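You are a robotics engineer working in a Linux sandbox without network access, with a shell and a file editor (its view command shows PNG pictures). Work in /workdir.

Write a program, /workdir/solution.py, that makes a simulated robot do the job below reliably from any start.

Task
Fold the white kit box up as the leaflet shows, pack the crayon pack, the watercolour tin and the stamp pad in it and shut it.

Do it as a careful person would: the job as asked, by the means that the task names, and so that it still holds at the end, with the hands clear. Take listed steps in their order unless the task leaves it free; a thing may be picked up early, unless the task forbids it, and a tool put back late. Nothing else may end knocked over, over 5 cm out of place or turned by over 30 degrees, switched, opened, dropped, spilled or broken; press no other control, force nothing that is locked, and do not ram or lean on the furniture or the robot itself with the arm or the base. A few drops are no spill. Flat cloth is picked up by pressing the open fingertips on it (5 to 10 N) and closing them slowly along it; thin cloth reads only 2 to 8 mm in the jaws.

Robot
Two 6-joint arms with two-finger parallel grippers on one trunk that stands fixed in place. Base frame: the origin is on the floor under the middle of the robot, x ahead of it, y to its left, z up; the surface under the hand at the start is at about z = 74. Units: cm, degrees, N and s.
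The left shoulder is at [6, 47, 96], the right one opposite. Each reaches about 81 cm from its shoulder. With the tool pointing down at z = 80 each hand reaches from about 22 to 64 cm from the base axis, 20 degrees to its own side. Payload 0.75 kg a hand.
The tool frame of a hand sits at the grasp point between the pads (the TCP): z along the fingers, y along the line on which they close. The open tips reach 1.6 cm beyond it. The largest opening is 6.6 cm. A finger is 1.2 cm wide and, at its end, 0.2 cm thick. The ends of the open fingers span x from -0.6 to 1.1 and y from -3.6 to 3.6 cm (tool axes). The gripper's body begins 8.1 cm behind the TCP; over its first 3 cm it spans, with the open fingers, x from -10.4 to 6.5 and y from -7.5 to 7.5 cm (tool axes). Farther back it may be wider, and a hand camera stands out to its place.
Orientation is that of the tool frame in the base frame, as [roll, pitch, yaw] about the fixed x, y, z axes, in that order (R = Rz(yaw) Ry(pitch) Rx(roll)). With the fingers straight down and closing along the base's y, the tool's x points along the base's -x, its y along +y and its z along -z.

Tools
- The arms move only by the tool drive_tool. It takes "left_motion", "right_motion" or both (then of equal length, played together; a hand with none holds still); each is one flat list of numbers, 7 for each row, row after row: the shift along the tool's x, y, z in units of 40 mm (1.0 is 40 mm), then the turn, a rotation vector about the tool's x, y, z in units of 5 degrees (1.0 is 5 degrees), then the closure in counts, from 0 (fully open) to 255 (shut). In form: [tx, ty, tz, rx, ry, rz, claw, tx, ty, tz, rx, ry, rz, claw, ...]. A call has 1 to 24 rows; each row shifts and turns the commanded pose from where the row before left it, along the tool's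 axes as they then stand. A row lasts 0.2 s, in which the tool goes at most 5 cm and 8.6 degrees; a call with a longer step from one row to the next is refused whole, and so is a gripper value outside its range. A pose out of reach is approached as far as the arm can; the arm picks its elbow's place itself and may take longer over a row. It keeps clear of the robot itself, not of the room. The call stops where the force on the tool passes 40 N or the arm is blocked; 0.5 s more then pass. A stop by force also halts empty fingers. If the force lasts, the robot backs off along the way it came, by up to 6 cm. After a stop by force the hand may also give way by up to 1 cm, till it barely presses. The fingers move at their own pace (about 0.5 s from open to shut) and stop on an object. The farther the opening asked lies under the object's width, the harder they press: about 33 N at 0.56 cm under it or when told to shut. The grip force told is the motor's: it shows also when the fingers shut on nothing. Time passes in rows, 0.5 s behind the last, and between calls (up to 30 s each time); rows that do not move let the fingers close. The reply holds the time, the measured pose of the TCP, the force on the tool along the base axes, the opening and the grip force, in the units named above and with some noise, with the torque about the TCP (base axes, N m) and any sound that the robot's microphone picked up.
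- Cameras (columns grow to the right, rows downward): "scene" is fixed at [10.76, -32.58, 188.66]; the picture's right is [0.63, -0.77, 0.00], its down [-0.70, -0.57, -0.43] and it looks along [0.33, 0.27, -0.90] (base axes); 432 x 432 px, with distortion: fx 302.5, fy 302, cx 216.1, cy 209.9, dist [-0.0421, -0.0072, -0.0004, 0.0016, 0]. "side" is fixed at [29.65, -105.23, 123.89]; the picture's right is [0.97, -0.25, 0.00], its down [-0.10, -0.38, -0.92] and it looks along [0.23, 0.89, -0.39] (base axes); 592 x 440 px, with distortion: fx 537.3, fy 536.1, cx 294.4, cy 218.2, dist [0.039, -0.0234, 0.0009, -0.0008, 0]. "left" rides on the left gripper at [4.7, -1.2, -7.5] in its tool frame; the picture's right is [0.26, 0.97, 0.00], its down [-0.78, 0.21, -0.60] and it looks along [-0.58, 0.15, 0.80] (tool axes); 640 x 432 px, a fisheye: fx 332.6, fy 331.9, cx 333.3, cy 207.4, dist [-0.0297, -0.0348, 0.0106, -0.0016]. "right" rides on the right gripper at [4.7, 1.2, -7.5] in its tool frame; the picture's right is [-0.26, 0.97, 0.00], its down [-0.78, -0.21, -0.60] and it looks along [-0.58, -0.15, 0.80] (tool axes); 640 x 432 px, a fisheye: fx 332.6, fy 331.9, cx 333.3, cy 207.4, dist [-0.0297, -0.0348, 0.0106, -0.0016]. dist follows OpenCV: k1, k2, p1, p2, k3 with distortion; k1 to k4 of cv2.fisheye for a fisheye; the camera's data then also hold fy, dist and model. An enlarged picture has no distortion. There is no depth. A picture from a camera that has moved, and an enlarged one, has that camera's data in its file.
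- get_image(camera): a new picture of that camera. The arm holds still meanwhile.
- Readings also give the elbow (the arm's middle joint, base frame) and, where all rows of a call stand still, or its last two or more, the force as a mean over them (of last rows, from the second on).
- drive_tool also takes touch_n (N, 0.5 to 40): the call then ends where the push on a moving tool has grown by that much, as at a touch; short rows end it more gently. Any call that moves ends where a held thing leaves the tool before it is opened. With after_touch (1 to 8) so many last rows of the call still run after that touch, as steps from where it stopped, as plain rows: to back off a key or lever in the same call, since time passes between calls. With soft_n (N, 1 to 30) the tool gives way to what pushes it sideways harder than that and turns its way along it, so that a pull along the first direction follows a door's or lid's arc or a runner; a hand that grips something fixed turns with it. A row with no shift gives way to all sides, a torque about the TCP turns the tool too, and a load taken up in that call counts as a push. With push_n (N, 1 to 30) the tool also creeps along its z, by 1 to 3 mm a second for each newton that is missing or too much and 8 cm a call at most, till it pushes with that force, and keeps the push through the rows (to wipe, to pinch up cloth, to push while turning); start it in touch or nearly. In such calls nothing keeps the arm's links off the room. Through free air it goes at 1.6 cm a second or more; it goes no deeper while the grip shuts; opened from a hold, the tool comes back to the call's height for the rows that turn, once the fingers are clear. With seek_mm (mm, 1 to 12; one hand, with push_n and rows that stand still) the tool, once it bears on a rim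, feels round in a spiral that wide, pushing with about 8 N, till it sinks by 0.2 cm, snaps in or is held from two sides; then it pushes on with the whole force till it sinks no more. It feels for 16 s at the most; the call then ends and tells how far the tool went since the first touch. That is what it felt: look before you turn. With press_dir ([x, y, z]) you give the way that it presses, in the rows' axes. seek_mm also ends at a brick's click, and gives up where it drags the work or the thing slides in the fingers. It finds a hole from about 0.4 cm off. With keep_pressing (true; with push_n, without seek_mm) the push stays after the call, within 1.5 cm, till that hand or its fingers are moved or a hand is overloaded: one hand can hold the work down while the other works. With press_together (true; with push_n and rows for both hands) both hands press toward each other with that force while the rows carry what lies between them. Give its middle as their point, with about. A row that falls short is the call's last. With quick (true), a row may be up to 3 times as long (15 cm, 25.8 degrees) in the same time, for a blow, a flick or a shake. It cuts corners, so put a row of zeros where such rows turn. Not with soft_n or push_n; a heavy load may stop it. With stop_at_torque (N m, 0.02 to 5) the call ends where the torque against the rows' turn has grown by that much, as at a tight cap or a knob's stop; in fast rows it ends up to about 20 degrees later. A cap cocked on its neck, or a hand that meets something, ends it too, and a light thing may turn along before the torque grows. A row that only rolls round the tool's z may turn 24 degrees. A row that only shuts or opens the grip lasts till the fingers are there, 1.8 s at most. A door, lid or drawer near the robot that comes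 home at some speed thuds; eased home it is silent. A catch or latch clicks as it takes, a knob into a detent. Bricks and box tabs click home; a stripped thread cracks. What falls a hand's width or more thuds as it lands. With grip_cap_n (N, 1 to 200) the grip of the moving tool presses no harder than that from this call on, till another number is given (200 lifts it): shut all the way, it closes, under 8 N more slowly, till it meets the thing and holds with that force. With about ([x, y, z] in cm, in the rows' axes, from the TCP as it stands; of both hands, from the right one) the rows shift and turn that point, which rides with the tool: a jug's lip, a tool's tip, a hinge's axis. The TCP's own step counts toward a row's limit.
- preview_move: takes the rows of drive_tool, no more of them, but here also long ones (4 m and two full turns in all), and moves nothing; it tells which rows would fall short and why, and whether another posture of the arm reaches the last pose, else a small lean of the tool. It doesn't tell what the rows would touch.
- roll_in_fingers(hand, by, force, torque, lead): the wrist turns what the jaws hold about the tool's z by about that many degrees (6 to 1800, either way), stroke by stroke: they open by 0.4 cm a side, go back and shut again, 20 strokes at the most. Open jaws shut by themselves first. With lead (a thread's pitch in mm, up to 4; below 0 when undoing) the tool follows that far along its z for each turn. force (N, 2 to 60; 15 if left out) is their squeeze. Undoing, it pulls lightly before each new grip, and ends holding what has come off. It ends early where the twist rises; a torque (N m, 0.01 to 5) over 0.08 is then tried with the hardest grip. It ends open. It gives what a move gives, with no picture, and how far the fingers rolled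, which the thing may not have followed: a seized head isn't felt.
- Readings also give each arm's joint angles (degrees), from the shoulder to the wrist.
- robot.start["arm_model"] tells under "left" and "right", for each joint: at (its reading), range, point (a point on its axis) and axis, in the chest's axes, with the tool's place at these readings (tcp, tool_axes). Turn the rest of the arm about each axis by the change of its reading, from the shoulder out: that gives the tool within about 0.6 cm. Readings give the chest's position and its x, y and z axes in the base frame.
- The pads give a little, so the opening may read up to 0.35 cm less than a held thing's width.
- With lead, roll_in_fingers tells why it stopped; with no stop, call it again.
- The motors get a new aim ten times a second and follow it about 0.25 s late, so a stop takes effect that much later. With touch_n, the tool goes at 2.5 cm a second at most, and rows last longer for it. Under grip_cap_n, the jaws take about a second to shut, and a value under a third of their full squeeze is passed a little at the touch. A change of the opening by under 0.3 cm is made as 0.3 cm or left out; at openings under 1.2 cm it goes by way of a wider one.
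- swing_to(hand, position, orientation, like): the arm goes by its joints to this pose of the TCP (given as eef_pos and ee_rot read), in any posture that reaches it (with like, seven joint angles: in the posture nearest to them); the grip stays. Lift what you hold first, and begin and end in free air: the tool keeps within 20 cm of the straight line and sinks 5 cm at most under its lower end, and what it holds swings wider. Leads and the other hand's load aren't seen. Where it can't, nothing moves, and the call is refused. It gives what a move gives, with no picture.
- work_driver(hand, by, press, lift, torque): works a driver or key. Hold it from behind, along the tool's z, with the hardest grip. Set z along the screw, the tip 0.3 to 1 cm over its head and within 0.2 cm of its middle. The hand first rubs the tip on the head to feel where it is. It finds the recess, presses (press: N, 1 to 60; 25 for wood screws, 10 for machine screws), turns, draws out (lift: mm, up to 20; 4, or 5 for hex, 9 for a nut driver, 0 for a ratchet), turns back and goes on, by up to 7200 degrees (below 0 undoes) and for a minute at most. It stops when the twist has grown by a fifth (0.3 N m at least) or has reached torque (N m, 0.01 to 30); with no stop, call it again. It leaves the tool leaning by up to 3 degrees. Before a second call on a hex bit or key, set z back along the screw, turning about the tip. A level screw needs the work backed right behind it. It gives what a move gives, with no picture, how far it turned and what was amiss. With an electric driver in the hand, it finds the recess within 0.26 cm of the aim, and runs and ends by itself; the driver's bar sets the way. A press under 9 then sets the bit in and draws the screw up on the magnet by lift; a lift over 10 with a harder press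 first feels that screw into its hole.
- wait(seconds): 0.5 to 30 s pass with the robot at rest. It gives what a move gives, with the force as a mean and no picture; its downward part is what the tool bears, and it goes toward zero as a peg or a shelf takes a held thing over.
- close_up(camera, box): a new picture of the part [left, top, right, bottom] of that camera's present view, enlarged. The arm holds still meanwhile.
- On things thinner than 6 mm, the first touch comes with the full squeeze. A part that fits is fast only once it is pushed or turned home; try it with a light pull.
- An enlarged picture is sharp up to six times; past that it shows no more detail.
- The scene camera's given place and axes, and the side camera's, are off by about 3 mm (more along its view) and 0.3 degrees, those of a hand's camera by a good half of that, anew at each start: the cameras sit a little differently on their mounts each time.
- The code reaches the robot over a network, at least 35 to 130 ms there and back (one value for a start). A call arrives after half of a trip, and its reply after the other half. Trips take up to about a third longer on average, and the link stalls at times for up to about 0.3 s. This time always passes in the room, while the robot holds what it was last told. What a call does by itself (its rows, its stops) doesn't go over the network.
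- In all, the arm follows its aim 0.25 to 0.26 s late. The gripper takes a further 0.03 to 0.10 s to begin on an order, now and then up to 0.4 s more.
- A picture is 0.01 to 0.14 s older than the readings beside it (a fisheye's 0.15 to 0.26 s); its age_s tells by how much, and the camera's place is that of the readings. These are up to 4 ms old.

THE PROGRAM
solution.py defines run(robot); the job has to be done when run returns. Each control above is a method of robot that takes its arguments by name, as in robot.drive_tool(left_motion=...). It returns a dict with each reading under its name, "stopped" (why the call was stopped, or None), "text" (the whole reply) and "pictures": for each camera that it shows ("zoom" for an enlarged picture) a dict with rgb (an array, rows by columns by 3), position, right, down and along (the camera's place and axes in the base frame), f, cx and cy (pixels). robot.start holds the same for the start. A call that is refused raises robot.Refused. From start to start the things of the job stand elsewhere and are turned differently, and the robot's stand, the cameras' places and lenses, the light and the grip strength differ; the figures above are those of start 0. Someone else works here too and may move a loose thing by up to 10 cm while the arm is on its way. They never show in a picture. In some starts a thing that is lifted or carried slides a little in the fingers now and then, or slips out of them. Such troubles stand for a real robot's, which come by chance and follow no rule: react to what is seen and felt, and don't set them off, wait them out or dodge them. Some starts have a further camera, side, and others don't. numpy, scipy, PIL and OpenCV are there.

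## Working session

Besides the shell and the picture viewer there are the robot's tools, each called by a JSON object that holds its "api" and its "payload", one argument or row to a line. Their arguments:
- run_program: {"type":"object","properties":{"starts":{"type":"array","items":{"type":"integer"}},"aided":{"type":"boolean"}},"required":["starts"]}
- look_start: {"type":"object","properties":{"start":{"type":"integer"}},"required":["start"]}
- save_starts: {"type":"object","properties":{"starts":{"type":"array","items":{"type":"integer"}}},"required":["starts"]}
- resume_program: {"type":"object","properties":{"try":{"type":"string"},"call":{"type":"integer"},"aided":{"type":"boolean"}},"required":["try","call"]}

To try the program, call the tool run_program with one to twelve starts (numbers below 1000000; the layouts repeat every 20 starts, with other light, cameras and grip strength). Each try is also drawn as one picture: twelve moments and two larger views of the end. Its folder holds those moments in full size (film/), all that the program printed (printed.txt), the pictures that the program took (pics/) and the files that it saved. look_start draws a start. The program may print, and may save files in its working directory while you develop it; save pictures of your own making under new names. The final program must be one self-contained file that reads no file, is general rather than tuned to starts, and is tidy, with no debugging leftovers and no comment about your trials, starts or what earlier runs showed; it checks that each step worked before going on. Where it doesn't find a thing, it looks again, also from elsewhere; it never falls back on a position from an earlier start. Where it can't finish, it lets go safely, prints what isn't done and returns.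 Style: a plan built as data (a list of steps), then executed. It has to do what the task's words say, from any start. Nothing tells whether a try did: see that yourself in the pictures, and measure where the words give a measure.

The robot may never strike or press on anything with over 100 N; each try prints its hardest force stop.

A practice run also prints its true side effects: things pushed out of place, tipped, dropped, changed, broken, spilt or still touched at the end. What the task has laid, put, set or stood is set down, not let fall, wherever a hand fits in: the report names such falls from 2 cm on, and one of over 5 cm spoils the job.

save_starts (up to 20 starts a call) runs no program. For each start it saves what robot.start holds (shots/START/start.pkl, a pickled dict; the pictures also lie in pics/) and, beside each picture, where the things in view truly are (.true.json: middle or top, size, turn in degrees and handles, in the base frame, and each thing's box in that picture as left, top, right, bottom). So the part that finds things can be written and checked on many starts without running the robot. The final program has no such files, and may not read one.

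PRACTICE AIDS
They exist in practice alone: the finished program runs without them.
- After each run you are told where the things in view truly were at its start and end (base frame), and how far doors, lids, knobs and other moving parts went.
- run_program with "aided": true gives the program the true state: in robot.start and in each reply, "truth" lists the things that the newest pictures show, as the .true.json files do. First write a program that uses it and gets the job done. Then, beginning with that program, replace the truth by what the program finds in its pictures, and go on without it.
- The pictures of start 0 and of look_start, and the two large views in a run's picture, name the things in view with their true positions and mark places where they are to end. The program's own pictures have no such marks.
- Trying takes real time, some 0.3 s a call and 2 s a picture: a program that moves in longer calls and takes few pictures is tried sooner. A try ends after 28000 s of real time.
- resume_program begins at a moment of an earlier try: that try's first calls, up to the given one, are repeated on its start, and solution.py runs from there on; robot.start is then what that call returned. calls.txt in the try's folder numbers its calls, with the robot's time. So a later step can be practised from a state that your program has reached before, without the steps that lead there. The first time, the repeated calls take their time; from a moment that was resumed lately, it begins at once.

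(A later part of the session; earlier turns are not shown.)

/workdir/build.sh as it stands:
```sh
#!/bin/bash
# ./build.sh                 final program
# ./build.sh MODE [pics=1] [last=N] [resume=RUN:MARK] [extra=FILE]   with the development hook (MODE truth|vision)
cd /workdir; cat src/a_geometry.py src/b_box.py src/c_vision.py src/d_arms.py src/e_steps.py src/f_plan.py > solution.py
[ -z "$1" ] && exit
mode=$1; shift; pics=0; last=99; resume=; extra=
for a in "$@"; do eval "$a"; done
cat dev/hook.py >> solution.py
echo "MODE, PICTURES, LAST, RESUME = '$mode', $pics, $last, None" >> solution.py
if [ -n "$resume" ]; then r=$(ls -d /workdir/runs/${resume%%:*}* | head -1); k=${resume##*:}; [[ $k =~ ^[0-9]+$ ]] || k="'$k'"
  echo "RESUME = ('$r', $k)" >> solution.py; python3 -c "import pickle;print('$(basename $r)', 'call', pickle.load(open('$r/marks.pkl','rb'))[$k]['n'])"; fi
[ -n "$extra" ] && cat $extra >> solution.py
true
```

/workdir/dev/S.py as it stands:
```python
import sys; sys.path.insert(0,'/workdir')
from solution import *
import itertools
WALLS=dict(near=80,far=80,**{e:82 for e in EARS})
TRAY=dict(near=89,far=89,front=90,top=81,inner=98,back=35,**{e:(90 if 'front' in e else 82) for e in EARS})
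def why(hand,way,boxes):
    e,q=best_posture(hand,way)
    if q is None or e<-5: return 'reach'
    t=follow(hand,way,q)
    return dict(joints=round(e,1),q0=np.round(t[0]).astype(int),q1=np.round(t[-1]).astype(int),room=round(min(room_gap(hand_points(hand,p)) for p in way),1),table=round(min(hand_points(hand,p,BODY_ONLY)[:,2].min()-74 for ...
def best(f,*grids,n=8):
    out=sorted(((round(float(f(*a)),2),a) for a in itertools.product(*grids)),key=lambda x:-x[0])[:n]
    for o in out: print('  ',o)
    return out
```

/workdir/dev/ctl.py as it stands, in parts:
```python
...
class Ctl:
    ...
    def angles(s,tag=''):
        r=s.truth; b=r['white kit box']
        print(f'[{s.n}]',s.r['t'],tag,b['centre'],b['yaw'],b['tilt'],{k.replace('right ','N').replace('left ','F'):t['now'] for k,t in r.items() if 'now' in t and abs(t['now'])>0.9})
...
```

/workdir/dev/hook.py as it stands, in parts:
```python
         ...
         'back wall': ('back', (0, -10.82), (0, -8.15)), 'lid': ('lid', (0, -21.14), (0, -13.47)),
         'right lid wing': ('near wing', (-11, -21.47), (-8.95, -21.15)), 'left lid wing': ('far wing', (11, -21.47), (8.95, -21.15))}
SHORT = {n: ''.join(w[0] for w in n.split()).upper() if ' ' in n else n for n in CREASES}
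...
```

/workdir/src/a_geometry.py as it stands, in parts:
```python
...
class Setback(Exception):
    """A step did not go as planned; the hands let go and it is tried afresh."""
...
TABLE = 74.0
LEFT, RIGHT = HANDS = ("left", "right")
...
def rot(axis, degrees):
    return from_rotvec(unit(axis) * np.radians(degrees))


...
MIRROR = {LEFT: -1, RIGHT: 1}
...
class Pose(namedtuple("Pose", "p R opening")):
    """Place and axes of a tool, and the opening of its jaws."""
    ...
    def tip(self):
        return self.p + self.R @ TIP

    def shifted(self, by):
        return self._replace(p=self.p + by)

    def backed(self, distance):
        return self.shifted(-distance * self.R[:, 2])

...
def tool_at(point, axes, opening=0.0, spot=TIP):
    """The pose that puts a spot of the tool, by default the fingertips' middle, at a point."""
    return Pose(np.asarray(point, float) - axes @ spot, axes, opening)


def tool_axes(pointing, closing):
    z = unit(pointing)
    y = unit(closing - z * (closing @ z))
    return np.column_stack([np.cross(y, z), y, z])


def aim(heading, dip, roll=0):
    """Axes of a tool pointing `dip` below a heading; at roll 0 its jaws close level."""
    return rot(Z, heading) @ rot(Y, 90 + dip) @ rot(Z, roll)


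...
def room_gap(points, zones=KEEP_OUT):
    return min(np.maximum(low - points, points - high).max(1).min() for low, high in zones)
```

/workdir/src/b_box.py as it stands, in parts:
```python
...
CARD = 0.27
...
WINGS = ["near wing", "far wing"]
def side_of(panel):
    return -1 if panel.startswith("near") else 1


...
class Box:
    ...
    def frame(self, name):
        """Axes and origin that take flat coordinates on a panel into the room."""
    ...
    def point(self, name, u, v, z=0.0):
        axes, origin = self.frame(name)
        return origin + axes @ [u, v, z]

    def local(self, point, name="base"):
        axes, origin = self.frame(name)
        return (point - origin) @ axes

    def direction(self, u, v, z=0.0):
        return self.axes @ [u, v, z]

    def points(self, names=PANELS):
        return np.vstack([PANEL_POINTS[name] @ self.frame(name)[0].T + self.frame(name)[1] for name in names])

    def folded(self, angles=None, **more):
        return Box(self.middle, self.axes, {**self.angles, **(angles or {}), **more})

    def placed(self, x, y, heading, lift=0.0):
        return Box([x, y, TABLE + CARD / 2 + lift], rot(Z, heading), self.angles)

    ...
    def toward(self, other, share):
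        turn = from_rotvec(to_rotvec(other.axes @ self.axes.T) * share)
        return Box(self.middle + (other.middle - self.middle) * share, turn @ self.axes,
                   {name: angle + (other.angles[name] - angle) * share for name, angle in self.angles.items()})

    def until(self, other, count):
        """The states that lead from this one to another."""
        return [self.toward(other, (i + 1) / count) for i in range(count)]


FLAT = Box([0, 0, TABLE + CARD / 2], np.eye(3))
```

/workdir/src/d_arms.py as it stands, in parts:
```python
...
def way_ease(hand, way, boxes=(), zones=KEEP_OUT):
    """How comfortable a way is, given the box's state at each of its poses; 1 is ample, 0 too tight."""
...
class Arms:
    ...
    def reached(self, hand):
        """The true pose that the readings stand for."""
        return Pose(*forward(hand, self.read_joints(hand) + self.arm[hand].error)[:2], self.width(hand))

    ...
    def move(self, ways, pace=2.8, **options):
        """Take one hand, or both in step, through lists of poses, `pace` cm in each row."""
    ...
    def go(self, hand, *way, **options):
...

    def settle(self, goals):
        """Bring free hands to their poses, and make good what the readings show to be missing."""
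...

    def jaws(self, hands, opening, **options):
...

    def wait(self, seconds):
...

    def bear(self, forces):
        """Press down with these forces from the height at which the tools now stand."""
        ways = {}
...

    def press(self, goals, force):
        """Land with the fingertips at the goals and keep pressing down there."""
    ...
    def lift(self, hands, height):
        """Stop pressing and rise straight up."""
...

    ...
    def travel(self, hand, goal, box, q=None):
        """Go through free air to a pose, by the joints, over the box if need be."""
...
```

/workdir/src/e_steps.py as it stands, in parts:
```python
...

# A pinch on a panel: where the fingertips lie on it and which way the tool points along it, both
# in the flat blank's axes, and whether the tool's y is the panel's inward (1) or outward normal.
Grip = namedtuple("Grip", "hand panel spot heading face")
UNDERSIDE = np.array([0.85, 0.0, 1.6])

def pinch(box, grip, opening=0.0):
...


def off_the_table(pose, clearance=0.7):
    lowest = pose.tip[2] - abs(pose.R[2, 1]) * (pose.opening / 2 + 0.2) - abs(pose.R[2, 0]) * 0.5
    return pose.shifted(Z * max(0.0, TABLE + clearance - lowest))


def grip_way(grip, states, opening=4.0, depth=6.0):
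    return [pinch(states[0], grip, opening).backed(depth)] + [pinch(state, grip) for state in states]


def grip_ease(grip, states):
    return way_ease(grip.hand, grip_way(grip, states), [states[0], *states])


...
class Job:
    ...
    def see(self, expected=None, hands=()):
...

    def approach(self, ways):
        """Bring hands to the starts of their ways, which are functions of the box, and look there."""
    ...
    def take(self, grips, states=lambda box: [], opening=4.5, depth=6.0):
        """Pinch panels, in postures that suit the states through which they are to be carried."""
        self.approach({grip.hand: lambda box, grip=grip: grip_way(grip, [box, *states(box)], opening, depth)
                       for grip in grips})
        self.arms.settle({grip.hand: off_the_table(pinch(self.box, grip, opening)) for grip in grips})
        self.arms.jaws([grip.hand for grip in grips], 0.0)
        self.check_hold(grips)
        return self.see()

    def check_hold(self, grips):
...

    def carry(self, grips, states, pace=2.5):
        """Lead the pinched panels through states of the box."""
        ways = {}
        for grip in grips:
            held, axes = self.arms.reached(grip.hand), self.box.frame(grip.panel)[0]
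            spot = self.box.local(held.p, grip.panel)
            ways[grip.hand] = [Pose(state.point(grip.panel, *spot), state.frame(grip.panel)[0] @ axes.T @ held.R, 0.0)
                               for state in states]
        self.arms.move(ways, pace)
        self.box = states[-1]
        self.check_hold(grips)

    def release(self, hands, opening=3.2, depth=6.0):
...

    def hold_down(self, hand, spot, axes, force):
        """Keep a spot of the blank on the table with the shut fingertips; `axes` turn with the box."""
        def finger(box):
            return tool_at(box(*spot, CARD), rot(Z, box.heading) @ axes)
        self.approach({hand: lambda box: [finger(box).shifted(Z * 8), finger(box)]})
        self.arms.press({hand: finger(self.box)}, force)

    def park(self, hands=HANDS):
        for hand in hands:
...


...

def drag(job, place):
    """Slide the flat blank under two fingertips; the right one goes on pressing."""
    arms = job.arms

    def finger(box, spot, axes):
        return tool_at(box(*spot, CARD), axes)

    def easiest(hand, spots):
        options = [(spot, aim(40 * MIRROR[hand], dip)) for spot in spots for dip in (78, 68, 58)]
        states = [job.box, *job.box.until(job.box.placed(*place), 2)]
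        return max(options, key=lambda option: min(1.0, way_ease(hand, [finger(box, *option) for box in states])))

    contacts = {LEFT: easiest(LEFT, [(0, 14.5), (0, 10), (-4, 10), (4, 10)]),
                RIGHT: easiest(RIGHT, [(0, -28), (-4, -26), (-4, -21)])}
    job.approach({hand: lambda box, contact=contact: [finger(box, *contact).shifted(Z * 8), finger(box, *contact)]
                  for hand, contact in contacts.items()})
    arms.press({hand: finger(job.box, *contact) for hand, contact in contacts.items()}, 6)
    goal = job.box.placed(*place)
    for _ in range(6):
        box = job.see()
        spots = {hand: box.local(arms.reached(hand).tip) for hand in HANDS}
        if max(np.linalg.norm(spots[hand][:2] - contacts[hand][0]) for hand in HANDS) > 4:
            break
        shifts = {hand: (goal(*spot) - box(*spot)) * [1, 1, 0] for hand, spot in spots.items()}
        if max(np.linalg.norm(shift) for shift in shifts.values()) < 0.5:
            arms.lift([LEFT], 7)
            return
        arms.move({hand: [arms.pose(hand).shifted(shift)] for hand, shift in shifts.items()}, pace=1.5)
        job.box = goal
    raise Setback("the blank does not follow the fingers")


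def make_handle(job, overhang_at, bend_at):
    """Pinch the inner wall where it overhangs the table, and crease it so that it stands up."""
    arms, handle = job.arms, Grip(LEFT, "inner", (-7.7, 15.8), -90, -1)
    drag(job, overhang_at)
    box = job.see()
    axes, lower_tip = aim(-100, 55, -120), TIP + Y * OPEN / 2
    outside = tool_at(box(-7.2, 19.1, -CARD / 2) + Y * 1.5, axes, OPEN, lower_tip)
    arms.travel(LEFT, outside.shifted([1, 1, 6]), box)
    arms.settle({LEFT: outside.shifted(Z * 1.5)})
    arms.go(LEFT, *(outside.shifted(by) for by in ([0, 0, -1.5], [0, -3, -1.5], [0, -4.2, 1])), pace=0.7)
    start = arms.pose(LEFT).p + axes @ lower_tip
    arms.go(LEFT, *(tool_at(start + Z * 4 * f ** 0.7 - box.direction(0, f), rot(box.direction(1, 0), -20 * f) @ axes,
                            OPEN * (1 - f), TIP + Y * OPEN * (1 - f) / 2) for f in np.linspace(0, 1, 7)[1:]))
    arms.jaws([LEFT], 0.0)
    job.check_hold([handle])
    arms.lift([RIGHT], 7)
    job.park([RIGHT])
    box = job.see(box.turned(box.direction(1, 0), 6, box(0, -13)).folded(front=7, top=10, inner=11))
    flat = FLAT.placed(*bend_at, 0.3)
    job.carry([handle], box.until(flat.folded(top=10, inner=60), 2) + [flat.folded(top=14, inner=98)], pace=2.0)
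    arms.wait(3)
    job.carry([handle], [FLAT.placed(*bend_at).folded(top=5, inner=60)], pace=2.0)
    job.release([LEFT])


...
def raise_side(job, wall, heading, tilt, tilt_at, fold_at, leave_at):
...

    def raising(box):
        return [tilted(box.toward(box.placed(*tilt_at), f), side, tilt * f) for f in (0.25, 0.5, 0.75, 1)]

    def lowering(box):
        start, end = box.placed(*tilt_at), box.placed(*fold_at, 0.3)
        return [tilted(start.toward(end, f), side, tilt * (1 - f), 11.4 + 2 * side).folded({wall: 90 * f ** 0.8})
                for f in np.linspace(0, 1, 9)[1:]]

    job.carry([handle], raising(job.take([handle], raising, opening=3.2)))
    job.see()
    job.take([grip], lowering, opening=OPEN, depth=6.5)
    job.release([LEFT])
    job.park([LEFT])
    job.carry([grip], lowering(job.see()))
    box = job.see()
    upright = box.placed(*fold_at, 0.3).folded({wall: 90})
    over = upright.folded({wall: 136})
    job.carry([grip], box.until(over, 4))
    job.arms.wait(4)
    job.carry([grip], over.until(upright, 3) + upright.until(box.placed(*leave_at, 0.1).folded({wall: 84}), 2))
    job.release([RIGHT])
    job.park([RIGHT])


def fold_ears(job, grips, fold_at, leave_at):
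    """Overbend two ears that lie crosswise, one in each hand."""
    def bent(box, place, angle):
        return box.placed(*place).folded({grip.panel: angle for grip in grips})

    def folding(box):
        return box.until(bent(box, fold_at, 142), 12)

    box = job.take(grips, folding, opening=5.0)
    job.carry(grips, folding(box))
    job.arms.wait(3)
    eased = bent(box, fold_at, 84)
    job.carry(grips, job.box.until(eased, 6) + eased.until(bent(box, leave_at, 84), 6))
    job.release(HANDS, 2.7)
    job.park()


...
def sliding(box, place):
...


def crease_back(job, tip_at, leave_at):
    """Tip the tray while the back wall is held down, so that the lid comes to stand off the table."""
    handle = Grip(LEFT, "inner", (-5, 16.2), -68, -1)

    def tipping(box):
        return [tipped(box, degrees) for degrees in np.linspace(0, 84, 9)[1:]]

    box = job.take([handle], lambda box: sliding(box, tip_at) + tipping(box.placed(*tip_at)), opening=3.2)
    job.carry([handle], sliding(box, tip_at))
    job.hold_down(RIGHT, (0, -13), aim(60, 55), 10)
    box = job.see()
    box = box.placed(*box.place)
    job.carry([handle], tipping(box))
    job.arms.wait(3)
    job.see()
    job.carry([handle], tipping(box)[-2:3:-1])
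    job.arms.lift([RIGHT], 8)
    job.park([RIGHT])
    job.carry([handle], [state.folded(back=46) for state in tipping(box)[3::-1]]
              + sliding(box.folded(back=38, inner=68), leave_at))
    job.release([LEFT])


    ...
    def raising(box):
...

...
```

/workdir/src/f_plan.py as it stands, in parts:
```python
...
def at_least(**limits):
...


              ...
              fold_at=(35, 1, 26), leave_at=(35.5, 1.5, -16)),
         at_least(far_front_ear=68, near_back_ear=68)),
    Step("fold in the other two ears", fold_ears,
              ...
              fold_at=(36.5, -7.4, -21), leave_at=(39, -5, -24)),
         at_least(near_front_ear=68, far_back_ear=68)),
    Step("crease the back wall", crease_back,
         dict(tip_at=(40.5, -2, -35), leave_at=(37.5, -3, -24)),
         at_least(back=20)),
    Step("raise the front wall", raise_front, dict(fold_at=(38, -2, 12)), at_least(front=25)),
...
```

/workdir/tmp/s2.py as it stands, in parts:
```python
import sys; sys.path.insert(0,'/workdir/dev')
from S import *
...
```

```bash
cd /workdir
python3 - <<'EOF'
s=open('src/e_steps.py').read()
# grips with lead
s=s.replace('''# A pinch on a panel: where the fingertips lie on it and which way the tool points along it, both
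# in the flat blank's axes, and whether the tool's y is the panel's inward (1) or outward normal.
Grip = namedtuple("Grip", "hand panel spot heading face")''','''# A pinch on a panel: where the fingertips lie on it and which way the tool points along it, both
# in the flat blank's axes, and whether the tool's y is the panel's inward (1) or outward normal.
# A panel that lies too low for the hand is met at a slant: its `lead` is what the jaws fold it by.
Grip = namedtuple("Grip", "hand panel spot heading face lead", defaults=[0])''')
s=s.replace('''def off_the_table(pose, clearance=0.7):
    lowest = pose.tip[2] - abs(pose.R[2, 1]) * (pose.opening / 2 + 0.2) - abs(pose.R[2, 0]) * 0.5
    return pose.shifted(Z * max(0.0, TABLE + clearance - lowest))


def grip_way(grip, states, opening=4.0, depth=6.0):
    return [pinch(states[0], grip, opening).backed(depth)] + [pinch(state, grip) for state in states]


def grip_ease(grip, states):
    return way_ease(grip.hand, grip_way(grip, states), [states[0], *states])
''','''def held(box, grips):
    return box.folded({grip.panel: box.angles[grip.panel] + grip.lead for grip in grips})


def way_in(box, grip, opening=4.0, depth=6.0):
    """The pose before a pinch, and the pose in which the open jaws straddle the panel."""
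    pose = tool_at(pinch(box, grip).tip, pinch(held(box, [grip]), grip).R, opening)
    lowest = pose.tip[2] - abs(pose.R[2, 1]) * (opening / 2 + 0.2) - abs(pose.R[2, 0]) * 0.5
    pose = pose.shifted(Z * max(0.0, TABLE + 0.7 - lowest))
    return [pose.shifted(-depth * pinch(box, grip).R[:, 2]), pose]


def grip_ease(grip, box, states):
    return way_ease(grip.hand, way_in(box, grip) + [pinch(state, grip) for state in states], [box, box, *states])
''')
s=s.replace('''        self.approach({grip.hand: lambda box, grip=grip: grip_way(grip, [box, *states(box)], opening, depth)
                       for grip in grips})
        self.arms.settle({grip.hand: off_the_table(pinch(self.box, grip, opening)) for grip in grips})
        self.arms.jaws([grip.hand for grip in grips], 0.0)
        self.check_hold(grips)
        return self.see()
''','''        def way(grip):
            return lambda box: way_in(box, grip, opening, depth) + [pinch(state, grip) for state in states(held(box, grips))]

        self.approach({grip.hand: way(grip) for grip in grips})
        self.arms.settle({grip.hand: way_in(self.box, grip, opening)[1] for grip in grips})
        self.box = held(self.box, grips)
        self.arms.move({grip.hand: [pinch(self.box, grip, opening / 2 if grip.lead else 0.0)] for grip in grips})
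        self.arms.jaws([grip.hand for grip in grips], 0.0)
        self.check_hold(grips)
        return self.see()
''')
s=s.replace('''            held, axes = self.arms.reached(grip.hand), self.box.frame(grip.panel)[0]
            spot = self.box.local(held.p, grip.panel)
            ways[grip.hand] = [Pose(state.point(grip.panel, *spot), state.frame(grip.panel)[0] @ axes.T @ held.R, 0.0)''','''            tool, axes = self.arms.reached(grip.hand), self.box.frame(grip.panel)[0]
            spot = self.box.local(tool.p, grip.panel)
            ways[grip.hand] = [Pose(state.point(grip.panel, *spot), state.frame(grip.panel)[0] @ axes.T @ tool.R, 0.0)''')
s=s.replace('''        def finger(box):
            return tool_at(box(*spot, CARD), rot(Z, box.heading) @ axes)
        self.approach({hand: lambda box: [finger(box).shifted(Z * 8), finger(box)]})
        self.arms.press({hand: finger(self.box)}, force)
''','''        def finger(box):
            return tool_at(box.placed(*box.place)(*spot, CARD), rot(Z, box.heading) @ axes)

        self.approach({hand: lambda box: [finger(box).shifted(Z * 8), finger(box)]})
        self.arms.press({hand: finger(self.box)}, force)
''')
a=s.index('def drag('); b=s.index('def make_handle')
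s=s[:a]+'''def drag(job, place):
    """Slide the flat blank under two fingertips, stroke by stroke; the right one goes on pressing."""
    arms, goal = job.arms, job.box.placed(*place)
    spots = {LEFT: [(2, 14), (2, 10), (-3, 10)], RIGHT: [(0, -28), (-4, -26), (-4, -21)]}
    forces, contacts = {LEFT: 15, RIGHT: 7}, {}

    def finger(box, spot, axes):
        return tool_at(box(*spot, CARD), axes)

    def land(hand):
        options = [(spot, aim(40 * MIRROR[hand], dip)) for spot in spots[hand] for dip in (78, 68, 58)]
        states = [job.box, *job.box.until(goal, 2)]
        contacts[hand] = max(options, key=lambda option: min(1.0, way_ease(hand, [finger(box, *option) for box in states])))
        job.approach({hand: lambda box: [finger(box, *contacts[hand]).shifted(Z * up) for up in (7, 0)]})
        arms.press({hand: finger(job.box, *contacts[hand])}, forces[hand])

    for hand in HANDS:
        land(hand)
    for _ in range(14):
        touched = {hand: job.box.local(arms.reached(hand).tip) for hand in HANDS}
        shifts = {hand: (goal(*spot) - job.box(*spot)) * [1, 1, 0] for hand, spot in touched.items()}
        longest = max(np.linalg.norm(shift) for shift in shifts.values())
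        if longest < 0.5:
            return arms.lift([LEFT], 7)
        slipped = [hand for hand in HANDS if np.linalg.norm(touched[hand][:2] - contacts[hand][0]) > 4]
        if slipped:
            arms.lift(slipped[:1], 5)
            land(slipped[0])
            continue
        share = min(1.0, 7 / longest)
        arms.move({hand: [arms.pose(hand).shifted(shift * share)] for hand, shift in shifts.items()}, pace=1.2)
        job.see(job.box.toward(goal, share))
    raise Setback("the blank does not follow the fingers")


'''+s[b:]
s=s.replace('''    def bent(box, place, angle):
        return box.placed(*place).folded({grip.panel: angle for grip in grips})

    def folding(box):
        return box.until(bent(box, fold_at, 142), 12)
''','''    def bent(box, place, share):
        return box.placed(*place).folded({grip.panel: share * (124 if "front" in grip.panel else 142) for grip in grips})

    def folding(box):
        return box.until(bent(box, fold_at, 1.0), 12)
''').replace('bent(box, fold_at, 84)','bent(box, fold_at, 0.59)').replace('bent(box, leave_at, 84)','bent(box, leave_at, 0.59)')
s=s.replace('''    job.carry([handle], [state.folded(back=46) for state in tipping(box)[3::-1]]
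              + sliding(box.folded(back=38, inner=68), leave_at))
''','''    job.carry([handle], tipping(box)[3::-1] + sliding(box.folded(back=13, inner=72), leave_at))
''')
a=s.index('    def raising(box):\n        half, up')
s=s[:a]+'''    def raising(box):
        half, up = box.folded(front=45, inner=48), box.folded(front=88, inner=14)
        return box.until(half, 4) + half.until(up, 4)

    box = job.take([handle], lambda box: sliding(box, fold_at) + raising(box.placed(*fold_at)), opening=3.2)
    job.carry([handle], sliding(box, fold_at))
    job.hold_down(RIGHT, (0, -1), aim(60, 66, 180), 16)
    job.carry([handle], raising(job.see()), pace=2.0)
    job.arms.wait(2)
    job.carry([handle], job.box.until(job.box.folded(front=30, inner=78), 4), pace=2.0)
    job.arms.wait(2)
    job.carry([handle], [job.box.folded(front=46, inner=46)], pace=2.0)
    job.release([LEFT], depth=5.0)


def roll_over(job):
    """Roll the inner wall over the front ears and squeeze it home until its tabs click."""
    arms = job.arms

    def pusher(box, front, top, inner):
        spot = box.folded(front=front, top=top, inner=inner).point("inner", 5.5, 17.3, -CARD / 2)
        return tool_at(spot, aim(box.heading - 97, 29), 0.0, UNDERSIDE)

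    def rolling(box):
        now = pusher(box, *(box.angles[name] for name in ("front", "top", "inner")))
        return [now.shifted(box.direction(0, 2)), now, *(pusher(box, *angles) for angles in (
            (62, 4, 54), (76, 6, 66), (84, 7, 77), (86, 8, 88)))]

    def straddle(box, opening, v, z):
        axes = rot(box.direction(0, 1), -7) @ tool_axes(-Z, box.direction(0, -1))
        return tool_at(box(-5.2, v + opening / 2, z), axes, opening)

    job.approach({LEFT: rolling})
    for pose in rolling(job.box)[2:]:
        arms.go(LEFT, pose, pace=1.0)
        job.see()
    for _ in range(2):
        arms.bear({LEFT: 12})
        arms.wait(3)
        job.see()
    arms.lift([RIGHT], 7)
    box = job.see()
    arms.travel(RIGHT, straddle(box, 6, 4.2, 9), box)
    box = job.see(hands=[RIGHT])
    arms.settle({RIGHT: straddle(box, 6, 4.2, 6.4)})
    for stage in ((5.5, 4.6, 4.4), (5.0, 5.0, 3.4), (4.2, 5.6, 2.7), (2.6, 6.6, 2.1)):
        arms.go(RIGHT, straddle(box, *stage), pace=0.6)
        arms.bear({LEFT: 14})
        arms.wait(1)
        job.see()
    clicks = arms.clicks
    for force in (18, 22, 25, 25, 28, 28, 28, 28):
        arms.jaws([RIGHT], 0.0)
        arms.bear({LEFT: force})
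        arms.wait(1)
        job.see()
        if arms.clicks >= clicks + 2:
            break
        arms.jaws([RIGHT], 1.4)
        arms.wait(3)
        job.see()
    arms.bear({LEFT: 6})
    arms.jaws([RIGHT], 3.5)
    arms.lift([RIGHT], 8)
    arms.lift([LEFT], 6)
    job.box = job.box.folded(front=90, top=81, inner=98, near=89, far=89)
    job.park()


def lift_lid(job, grip, lift_at, leave_at):
    """Swing the back wall and the lid up by the flap; they sink back to where their edges can be taken."""
    def swinging(box):
        start, up = box.placed(*lift_at).folded(back=25, lid=0, flap=8), box.placed(*lift_at).folded(back=82, lid=0, flap=0)
        return box.until(start, 3) + start.until(up, 5)

    job.carry([grip], swinging(job.take([grip], swinging, opening=4.5, depth=5.0)))
    job.arms.wait(2)
    box = job.see()
    job.carry([grip], box.until(box.placed(*leave_at).folded(back=36, lid=0, flap=0), 6), pace=1.5)
    job.release([RIGHT], 2.5, 5.0)


def bending(box, panel, over, fold_at):
    flat = box.placed(*fold_at).folded({panel: 75}, back=3, lid=0)
    return box.until(flat, 5) + flat.until(flat.folded({panel: over}), 4)


def fold_lid_edge(job, grip, over, fold_at, leave_at):
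    """Overbend a wing or the flap against the table, and leave the lid raised again."""
    def folding(box):
        return bending(box, grip.panel, over, fold_at)

    job.carry([grip], folding(job.take([grip], folding, opening=4.5, depth=5.0)))
    job.arms.wait(3)
    box = job.see()
    eased = box.folded({grip.panel: 0.6 * over})
    job.carry([grip], box.until(eased, 4) + eased.until(eased.placed(*leave_at).folded(back=36, lid=0), 5), pace=2.0)
    job.release([RIGHT], 2.5, 5.0)


def flatten_wings(job):
    """Press both wings down flat on the lid, so that they come to stand square."""
    arms = job.arms
    job.hold_down(LEFT, (0, -11.3), aim(-90, 62), 12)
    job.box = job.box.folded(back=0, lid=0)
    for wing in WINGS:
        def stroke(box, side=side_of(wing)):
            axes = aim(box.heading + 90 + 25 * side, 58)
            return [tool_at(box(u * side, -23, z), axes) for u, z in (
                (13, 7), (12.5, 3.0), (9.2, 3.0), (7.8, 2.7), (6.7, 1.9), (6.0, 0.9))]

        job.approach({RIGHT: stroke})
        way = stroke(job.box)
        arms.go(RIGHT, *way[1:], pace=1.0)
        arms.bear({RIGHT: 5})
        arms.wait(5)
        job.see()
        arms.lift([RIGHT], 0.8)
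        arms.go(RIGHT, *way[-2:0:-1], pace=0.3)
        job.see()
        arms.go(RIGHT, way[0])
    arms.lift([LEFT], 8)
    job.park()
'''
open('src/e_steps.py','w').write(s)
s=open('src/f_plan.py').read()
s=s.replace('far_front_ear=68','far_front_ear=58').replace('near_front_ear=68','near_front_ear=58').replace('at_least(back=20)','at_least(back=7)')
open('src/f_plan.py','w').write(s)
EOF
./build.sh truth; cat > tmp/s3.py <<'EOF'
import sys; sys.path.insert(0,'/workdir/dev')
from S import *
def ev(g,b,st,show):
    if show: print('     ',why(RIGHT,way_in(b,g)+[pinch(s,g) for s in st],[b,b]+st))
    return min(grip_ease(g,b,st),min(room_gap(s.points()) for s in [b]+st[::2])/1.5)
def lid(u,h,face,lead,show=False):
    b=FLAT.folded(TRAY,back=10,lid=-3).placed(38,-2,12); g=Grip(RIGHT,'flap',(u,-31.2),h,face,lead)
    return ev(g,b,[b.folded(back=a,lid=0) for a in (25,50,82)],show)
print('lid'); 
for e,a in best(lid,(-4,0),(90,75,60),(1,-1),(25,35),n=3): lid(*a,show=True)
def edge(k,spot,h,face,lead,over,x,y,th,show=False):
    b=FLAT.folded(TRAY,back=24,lid=-3).placed(x,y,th); g=Grip(RIGHT,k,spot,h,face,lead)
    if k=='flap': b=b.folded({w:90 for w in WINGS})
    st=bending(held(b,[g]),k,over,(x,y,th))[::2]; st.append(st[-1].folded({k:0.6*over},back=36))
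    return ev(g,b,st,show)
for k,spots,hs,over,ths in (('near wing',[(-11.4,-24)],(25,40,55),115,(15,25,35,45)),('far wing',[(11.4,-24)],(155,140,125),115,(-35,-25,-15,-5)),('flap',[(-2,-31.2)],(90,75,60),115,(-20,0,20))):
    print(k)
    for e,a in best(edge,(k,),spots,hs,(1,-1),(20,),(over,),(36,40,44),(-2,4),ths,n=5)[:2]: edge(*a,show=True)
EOF
time python3 tmp/s3.py | sed 's/np.float64//g;s/array//g'
```

```text
lid
   (1.3, (-4, 90, 1, 25))
   (1.3, (-4, 90, 1, 35))
   (1.3, (-4, 75, 1, 35))
      {'joints': (1.3), 'q0': ([-14,  42, 105,  52,  76, -59]), 'q1': ([44, 16, 84,  7, 76, 31]), 'room': (8.0), 'table': (1.5), 'box': (6.6)}
      {'joints': (1.3), 'q0': ([-11,  36, 108,  48,  68, -54]), 'q1': ([44, 16, 84,  7, 76, 31]), 'room': (8.3), 'table': (3.5), 'box': (6.6)}
      {'joints': (1.3), 'q0': ([-15,  30, 124,  64,  57, -72]), 'q1': ([48,  7, 97, -3, 59, 39]), 'room': (13.0), 'table': (3.1), 'box': (5.8)}
near wing
   (1.3, ('near wing', (-11.4, -24), 40, 1, 20, 115, 36, -2, 25))
   (1.3, ('near wing', (-11.4, -24), 40, 1, 20, 115, 36, 4, 25))
   (1.3, ('near wing', (-11.4, -24), 40, 1, 20, 115, 40, -2, 15))
   (1.22, ('near wing', (-11.4, -24), 40, 1, 20, 115, 40, 4, 15))
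   (1.14, ('near wing', (-11.4, -24), 25, 1, 20, 115, 36, -2, 35))
      {'joints': (1.3), 'q0': ([ -8,  21, 156, 111,  61, -92]), 'q1': ([ 36,   4, 126,   5,  33,  85]), 'room': (3.8), 'table': (3.6), 'box': (1.9)}
      {'joints': (1.3), 'q0': ([ 12,  22, 156, 131,  60, -92]), 'q1': ([ 44,  10, 118,   0,  35,  96]), 'room': (3.8), 'table': (3.6), 'box': (1.9)}
far wing
   (1.14, ('far wing', (11.4, -24), 140, -1, 20, 115, 44, -2, -25))
   (1.05, ('far wing', (11.4, -24), 125, 1, 20, 115, 44, -2, -25))
   (1.05, ('far wing', (11.4, -24), 125, 1, 20, 115, 44, 4, -25))
   (0.48, ('far wing', (11.4, -24), 125, -1, 20, 115, 40, -2, -15))
   (0.48, ('far wing', (11.4, -24), 125, -1, 20, 115, 40, 4, -15))
      {'joints': (1.1), 'q0': ([ -3,  51,  78,  48,  94, 136]), 'q1': ([ 23,  29,  87,  17,  71, 145]), 'room': (2.8), 'table': (3.6), 'box': (2.2)}
      {'joints': (1.0), 'q0': ([  -6,   42,   96, -122,  -81,  126]), 'q1': ([  20,   23,  100, -151,  -54,  134]), 'room': (3.6), 'table': (2.8), 'box': (1.6)}
flap
   (1.3, ('flap', (-2, -31.2), 90, 1, 20, 115, 36, -2, 0))
   (1.3, ('flap', (-2, -31.2), 90, 1, 20, 115, 36, -2, 20))
   (1.3, ('flap', (-2, -31.2), 90, 1, 20, 115, 36, 4, 0))
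   (1.3, ('flap', (-2, -31.2), 90, 1, 20, 115, 36, 4, 20))
   (1.3, ('flap', (-2, -31.2), 90, 1, 20, 115, 40, -2, 0))
      {'joints': (1.3), 'q0': ([-13,  13, 134,  56,  63, -53]), 'q1': ([ 43,  13, 106, -11,  72,  48]), 'room': (9.9), 'table': (7.6), 'box': (3.7)}
      {'joints': (1.3), 'q0': ([ -5,  35,  92,  44,  82, -43]), 'q1': ([ 38,  22,  93, -15,  71,  23]), 'room': (2.5), 'table': (7.6), 'box': (3.7)}
real	0m3.376s
user	0m3.390s
sys	0m0.080s
```

```bash
cd /workdir; ls; wc -l src/* dev/*; cat build.sh
```

```text
build.sh
dev
m.sh
o.sh
pics
runs
shots
solution.py
src
start0
tmp
v.sh
    222 src/a_geometry.py
    119 src/b_box.py
      0 src/c_vision.py
    259 src/d_arms.py
    381 src/e_steps.py
     72 src/f_plan.py
     14 dev/S.py
      0 dev/__pycache__
     82 dev/box.py
     41 dev/chain.py
    266 dev/ctl.py
     33 dev/dry.py
     46 dev/dry2.py
     23 dev/fitk.py
     75 dev/geo.py
    177 dev/hook.py
     21 dev/lib0.py
     51 dev/lid.py
     15 dev/mont.py
     53 dev/opt.py
     14 dev/rect.py
     39 dev/scan.py
    131 dev/steps.py
   2134 total
#!/bin/bash
# ./build.sh                 final program
# ./build.sh MODE [pics=1] [last=N] [resume=RUN:MARK] [extra=FILE]   with the development hook (MODE truth|vision)
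cd /workdir; cat src/a_geometry.py src/b_box.py src/c_vision.py src/d_arms.py src/e_steps.py src/f_plan.py > solution.py
[ -z "$1" ] && exit
mode=$1; shift; pics=0; last=99; resume=; extra=
for a in "$@"; do eval "$a"; done
cat dev/hook.py >> solution.py
echo "MODE, PICTURES, LAST, RESUME = '$mode', $pics, $last, None" >> solution.py
if [ -n "$resume" ]; then r=$(ls -d /workdir/runs/${resume%%:*}* | head -1); k=${resume##*:}; [[ $k =~ ^[0-9]+$ ]] || k="'$k'"
  echo "RESUME = ('$r', $k)" >> solution.py; python3 -c "import pickle;print('$(basename $r)', 'call', pickle.load(open('$r/marks.pkl','rb'))[$k]['n'])"; fi
[ -n "$extra" ] && cat $extra >> solution.py
true
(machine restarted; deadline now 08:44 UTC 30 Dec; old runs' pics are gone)
Run 064: Nw pinch-fold 117 -> 66; nutcracker 152 -> rest only 69 (!).
Run 065: after restart the open-loop replay DIVERGED (no latch); old resume points useless. Replay of 350 calls took 15 min real.
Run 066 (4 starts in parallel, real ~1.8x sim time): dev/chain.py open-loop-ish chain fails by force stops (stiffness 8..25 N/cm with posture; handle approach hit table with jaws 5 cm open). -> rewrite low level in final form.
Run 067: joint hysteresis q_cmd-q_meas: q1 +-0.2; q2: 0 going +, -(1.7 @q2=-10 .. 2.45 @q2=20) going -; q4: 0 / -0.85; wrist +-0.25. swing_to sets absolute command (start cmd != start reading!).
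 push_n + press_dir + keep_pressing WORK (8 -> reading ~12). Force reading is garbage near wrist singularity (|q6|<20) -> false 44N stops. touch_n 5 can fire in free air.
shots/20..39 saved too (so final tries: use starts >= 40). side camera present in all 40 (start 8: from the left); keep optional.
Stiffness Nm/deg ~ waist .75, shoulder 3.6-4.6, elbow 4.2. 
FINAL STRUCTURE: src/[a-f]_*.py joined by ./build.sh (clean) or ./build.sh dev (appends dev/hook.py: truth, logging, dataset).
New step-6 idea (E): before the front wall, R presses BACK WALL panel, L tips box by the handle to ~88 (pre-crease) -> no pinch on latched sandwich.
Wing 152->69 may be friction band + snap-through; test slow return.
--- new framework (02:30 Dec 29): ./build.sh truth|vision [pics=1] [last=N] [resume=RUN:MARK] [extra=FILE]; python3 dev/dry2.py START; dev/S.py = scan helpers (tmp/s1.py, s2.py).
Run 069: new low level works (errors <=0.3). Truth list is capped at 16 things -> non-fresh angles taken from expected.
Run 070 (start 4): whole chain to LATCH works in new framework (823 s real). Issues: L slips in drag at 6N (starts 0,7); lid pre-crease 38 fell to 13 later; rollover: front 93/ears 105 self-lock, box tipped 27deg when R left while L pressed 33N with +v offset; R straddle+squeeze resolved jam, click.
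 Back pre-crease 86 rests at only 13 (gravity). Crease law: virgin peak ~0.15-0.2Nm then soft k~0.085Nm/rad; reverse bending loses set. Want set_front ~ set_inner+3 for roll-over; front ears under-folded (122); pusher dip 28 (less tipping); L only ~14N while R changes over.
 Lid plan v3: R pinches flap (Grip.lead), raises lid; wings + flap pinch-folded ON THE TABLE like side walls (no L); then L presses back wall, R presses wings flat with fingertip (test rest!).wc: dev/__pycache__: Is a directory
```

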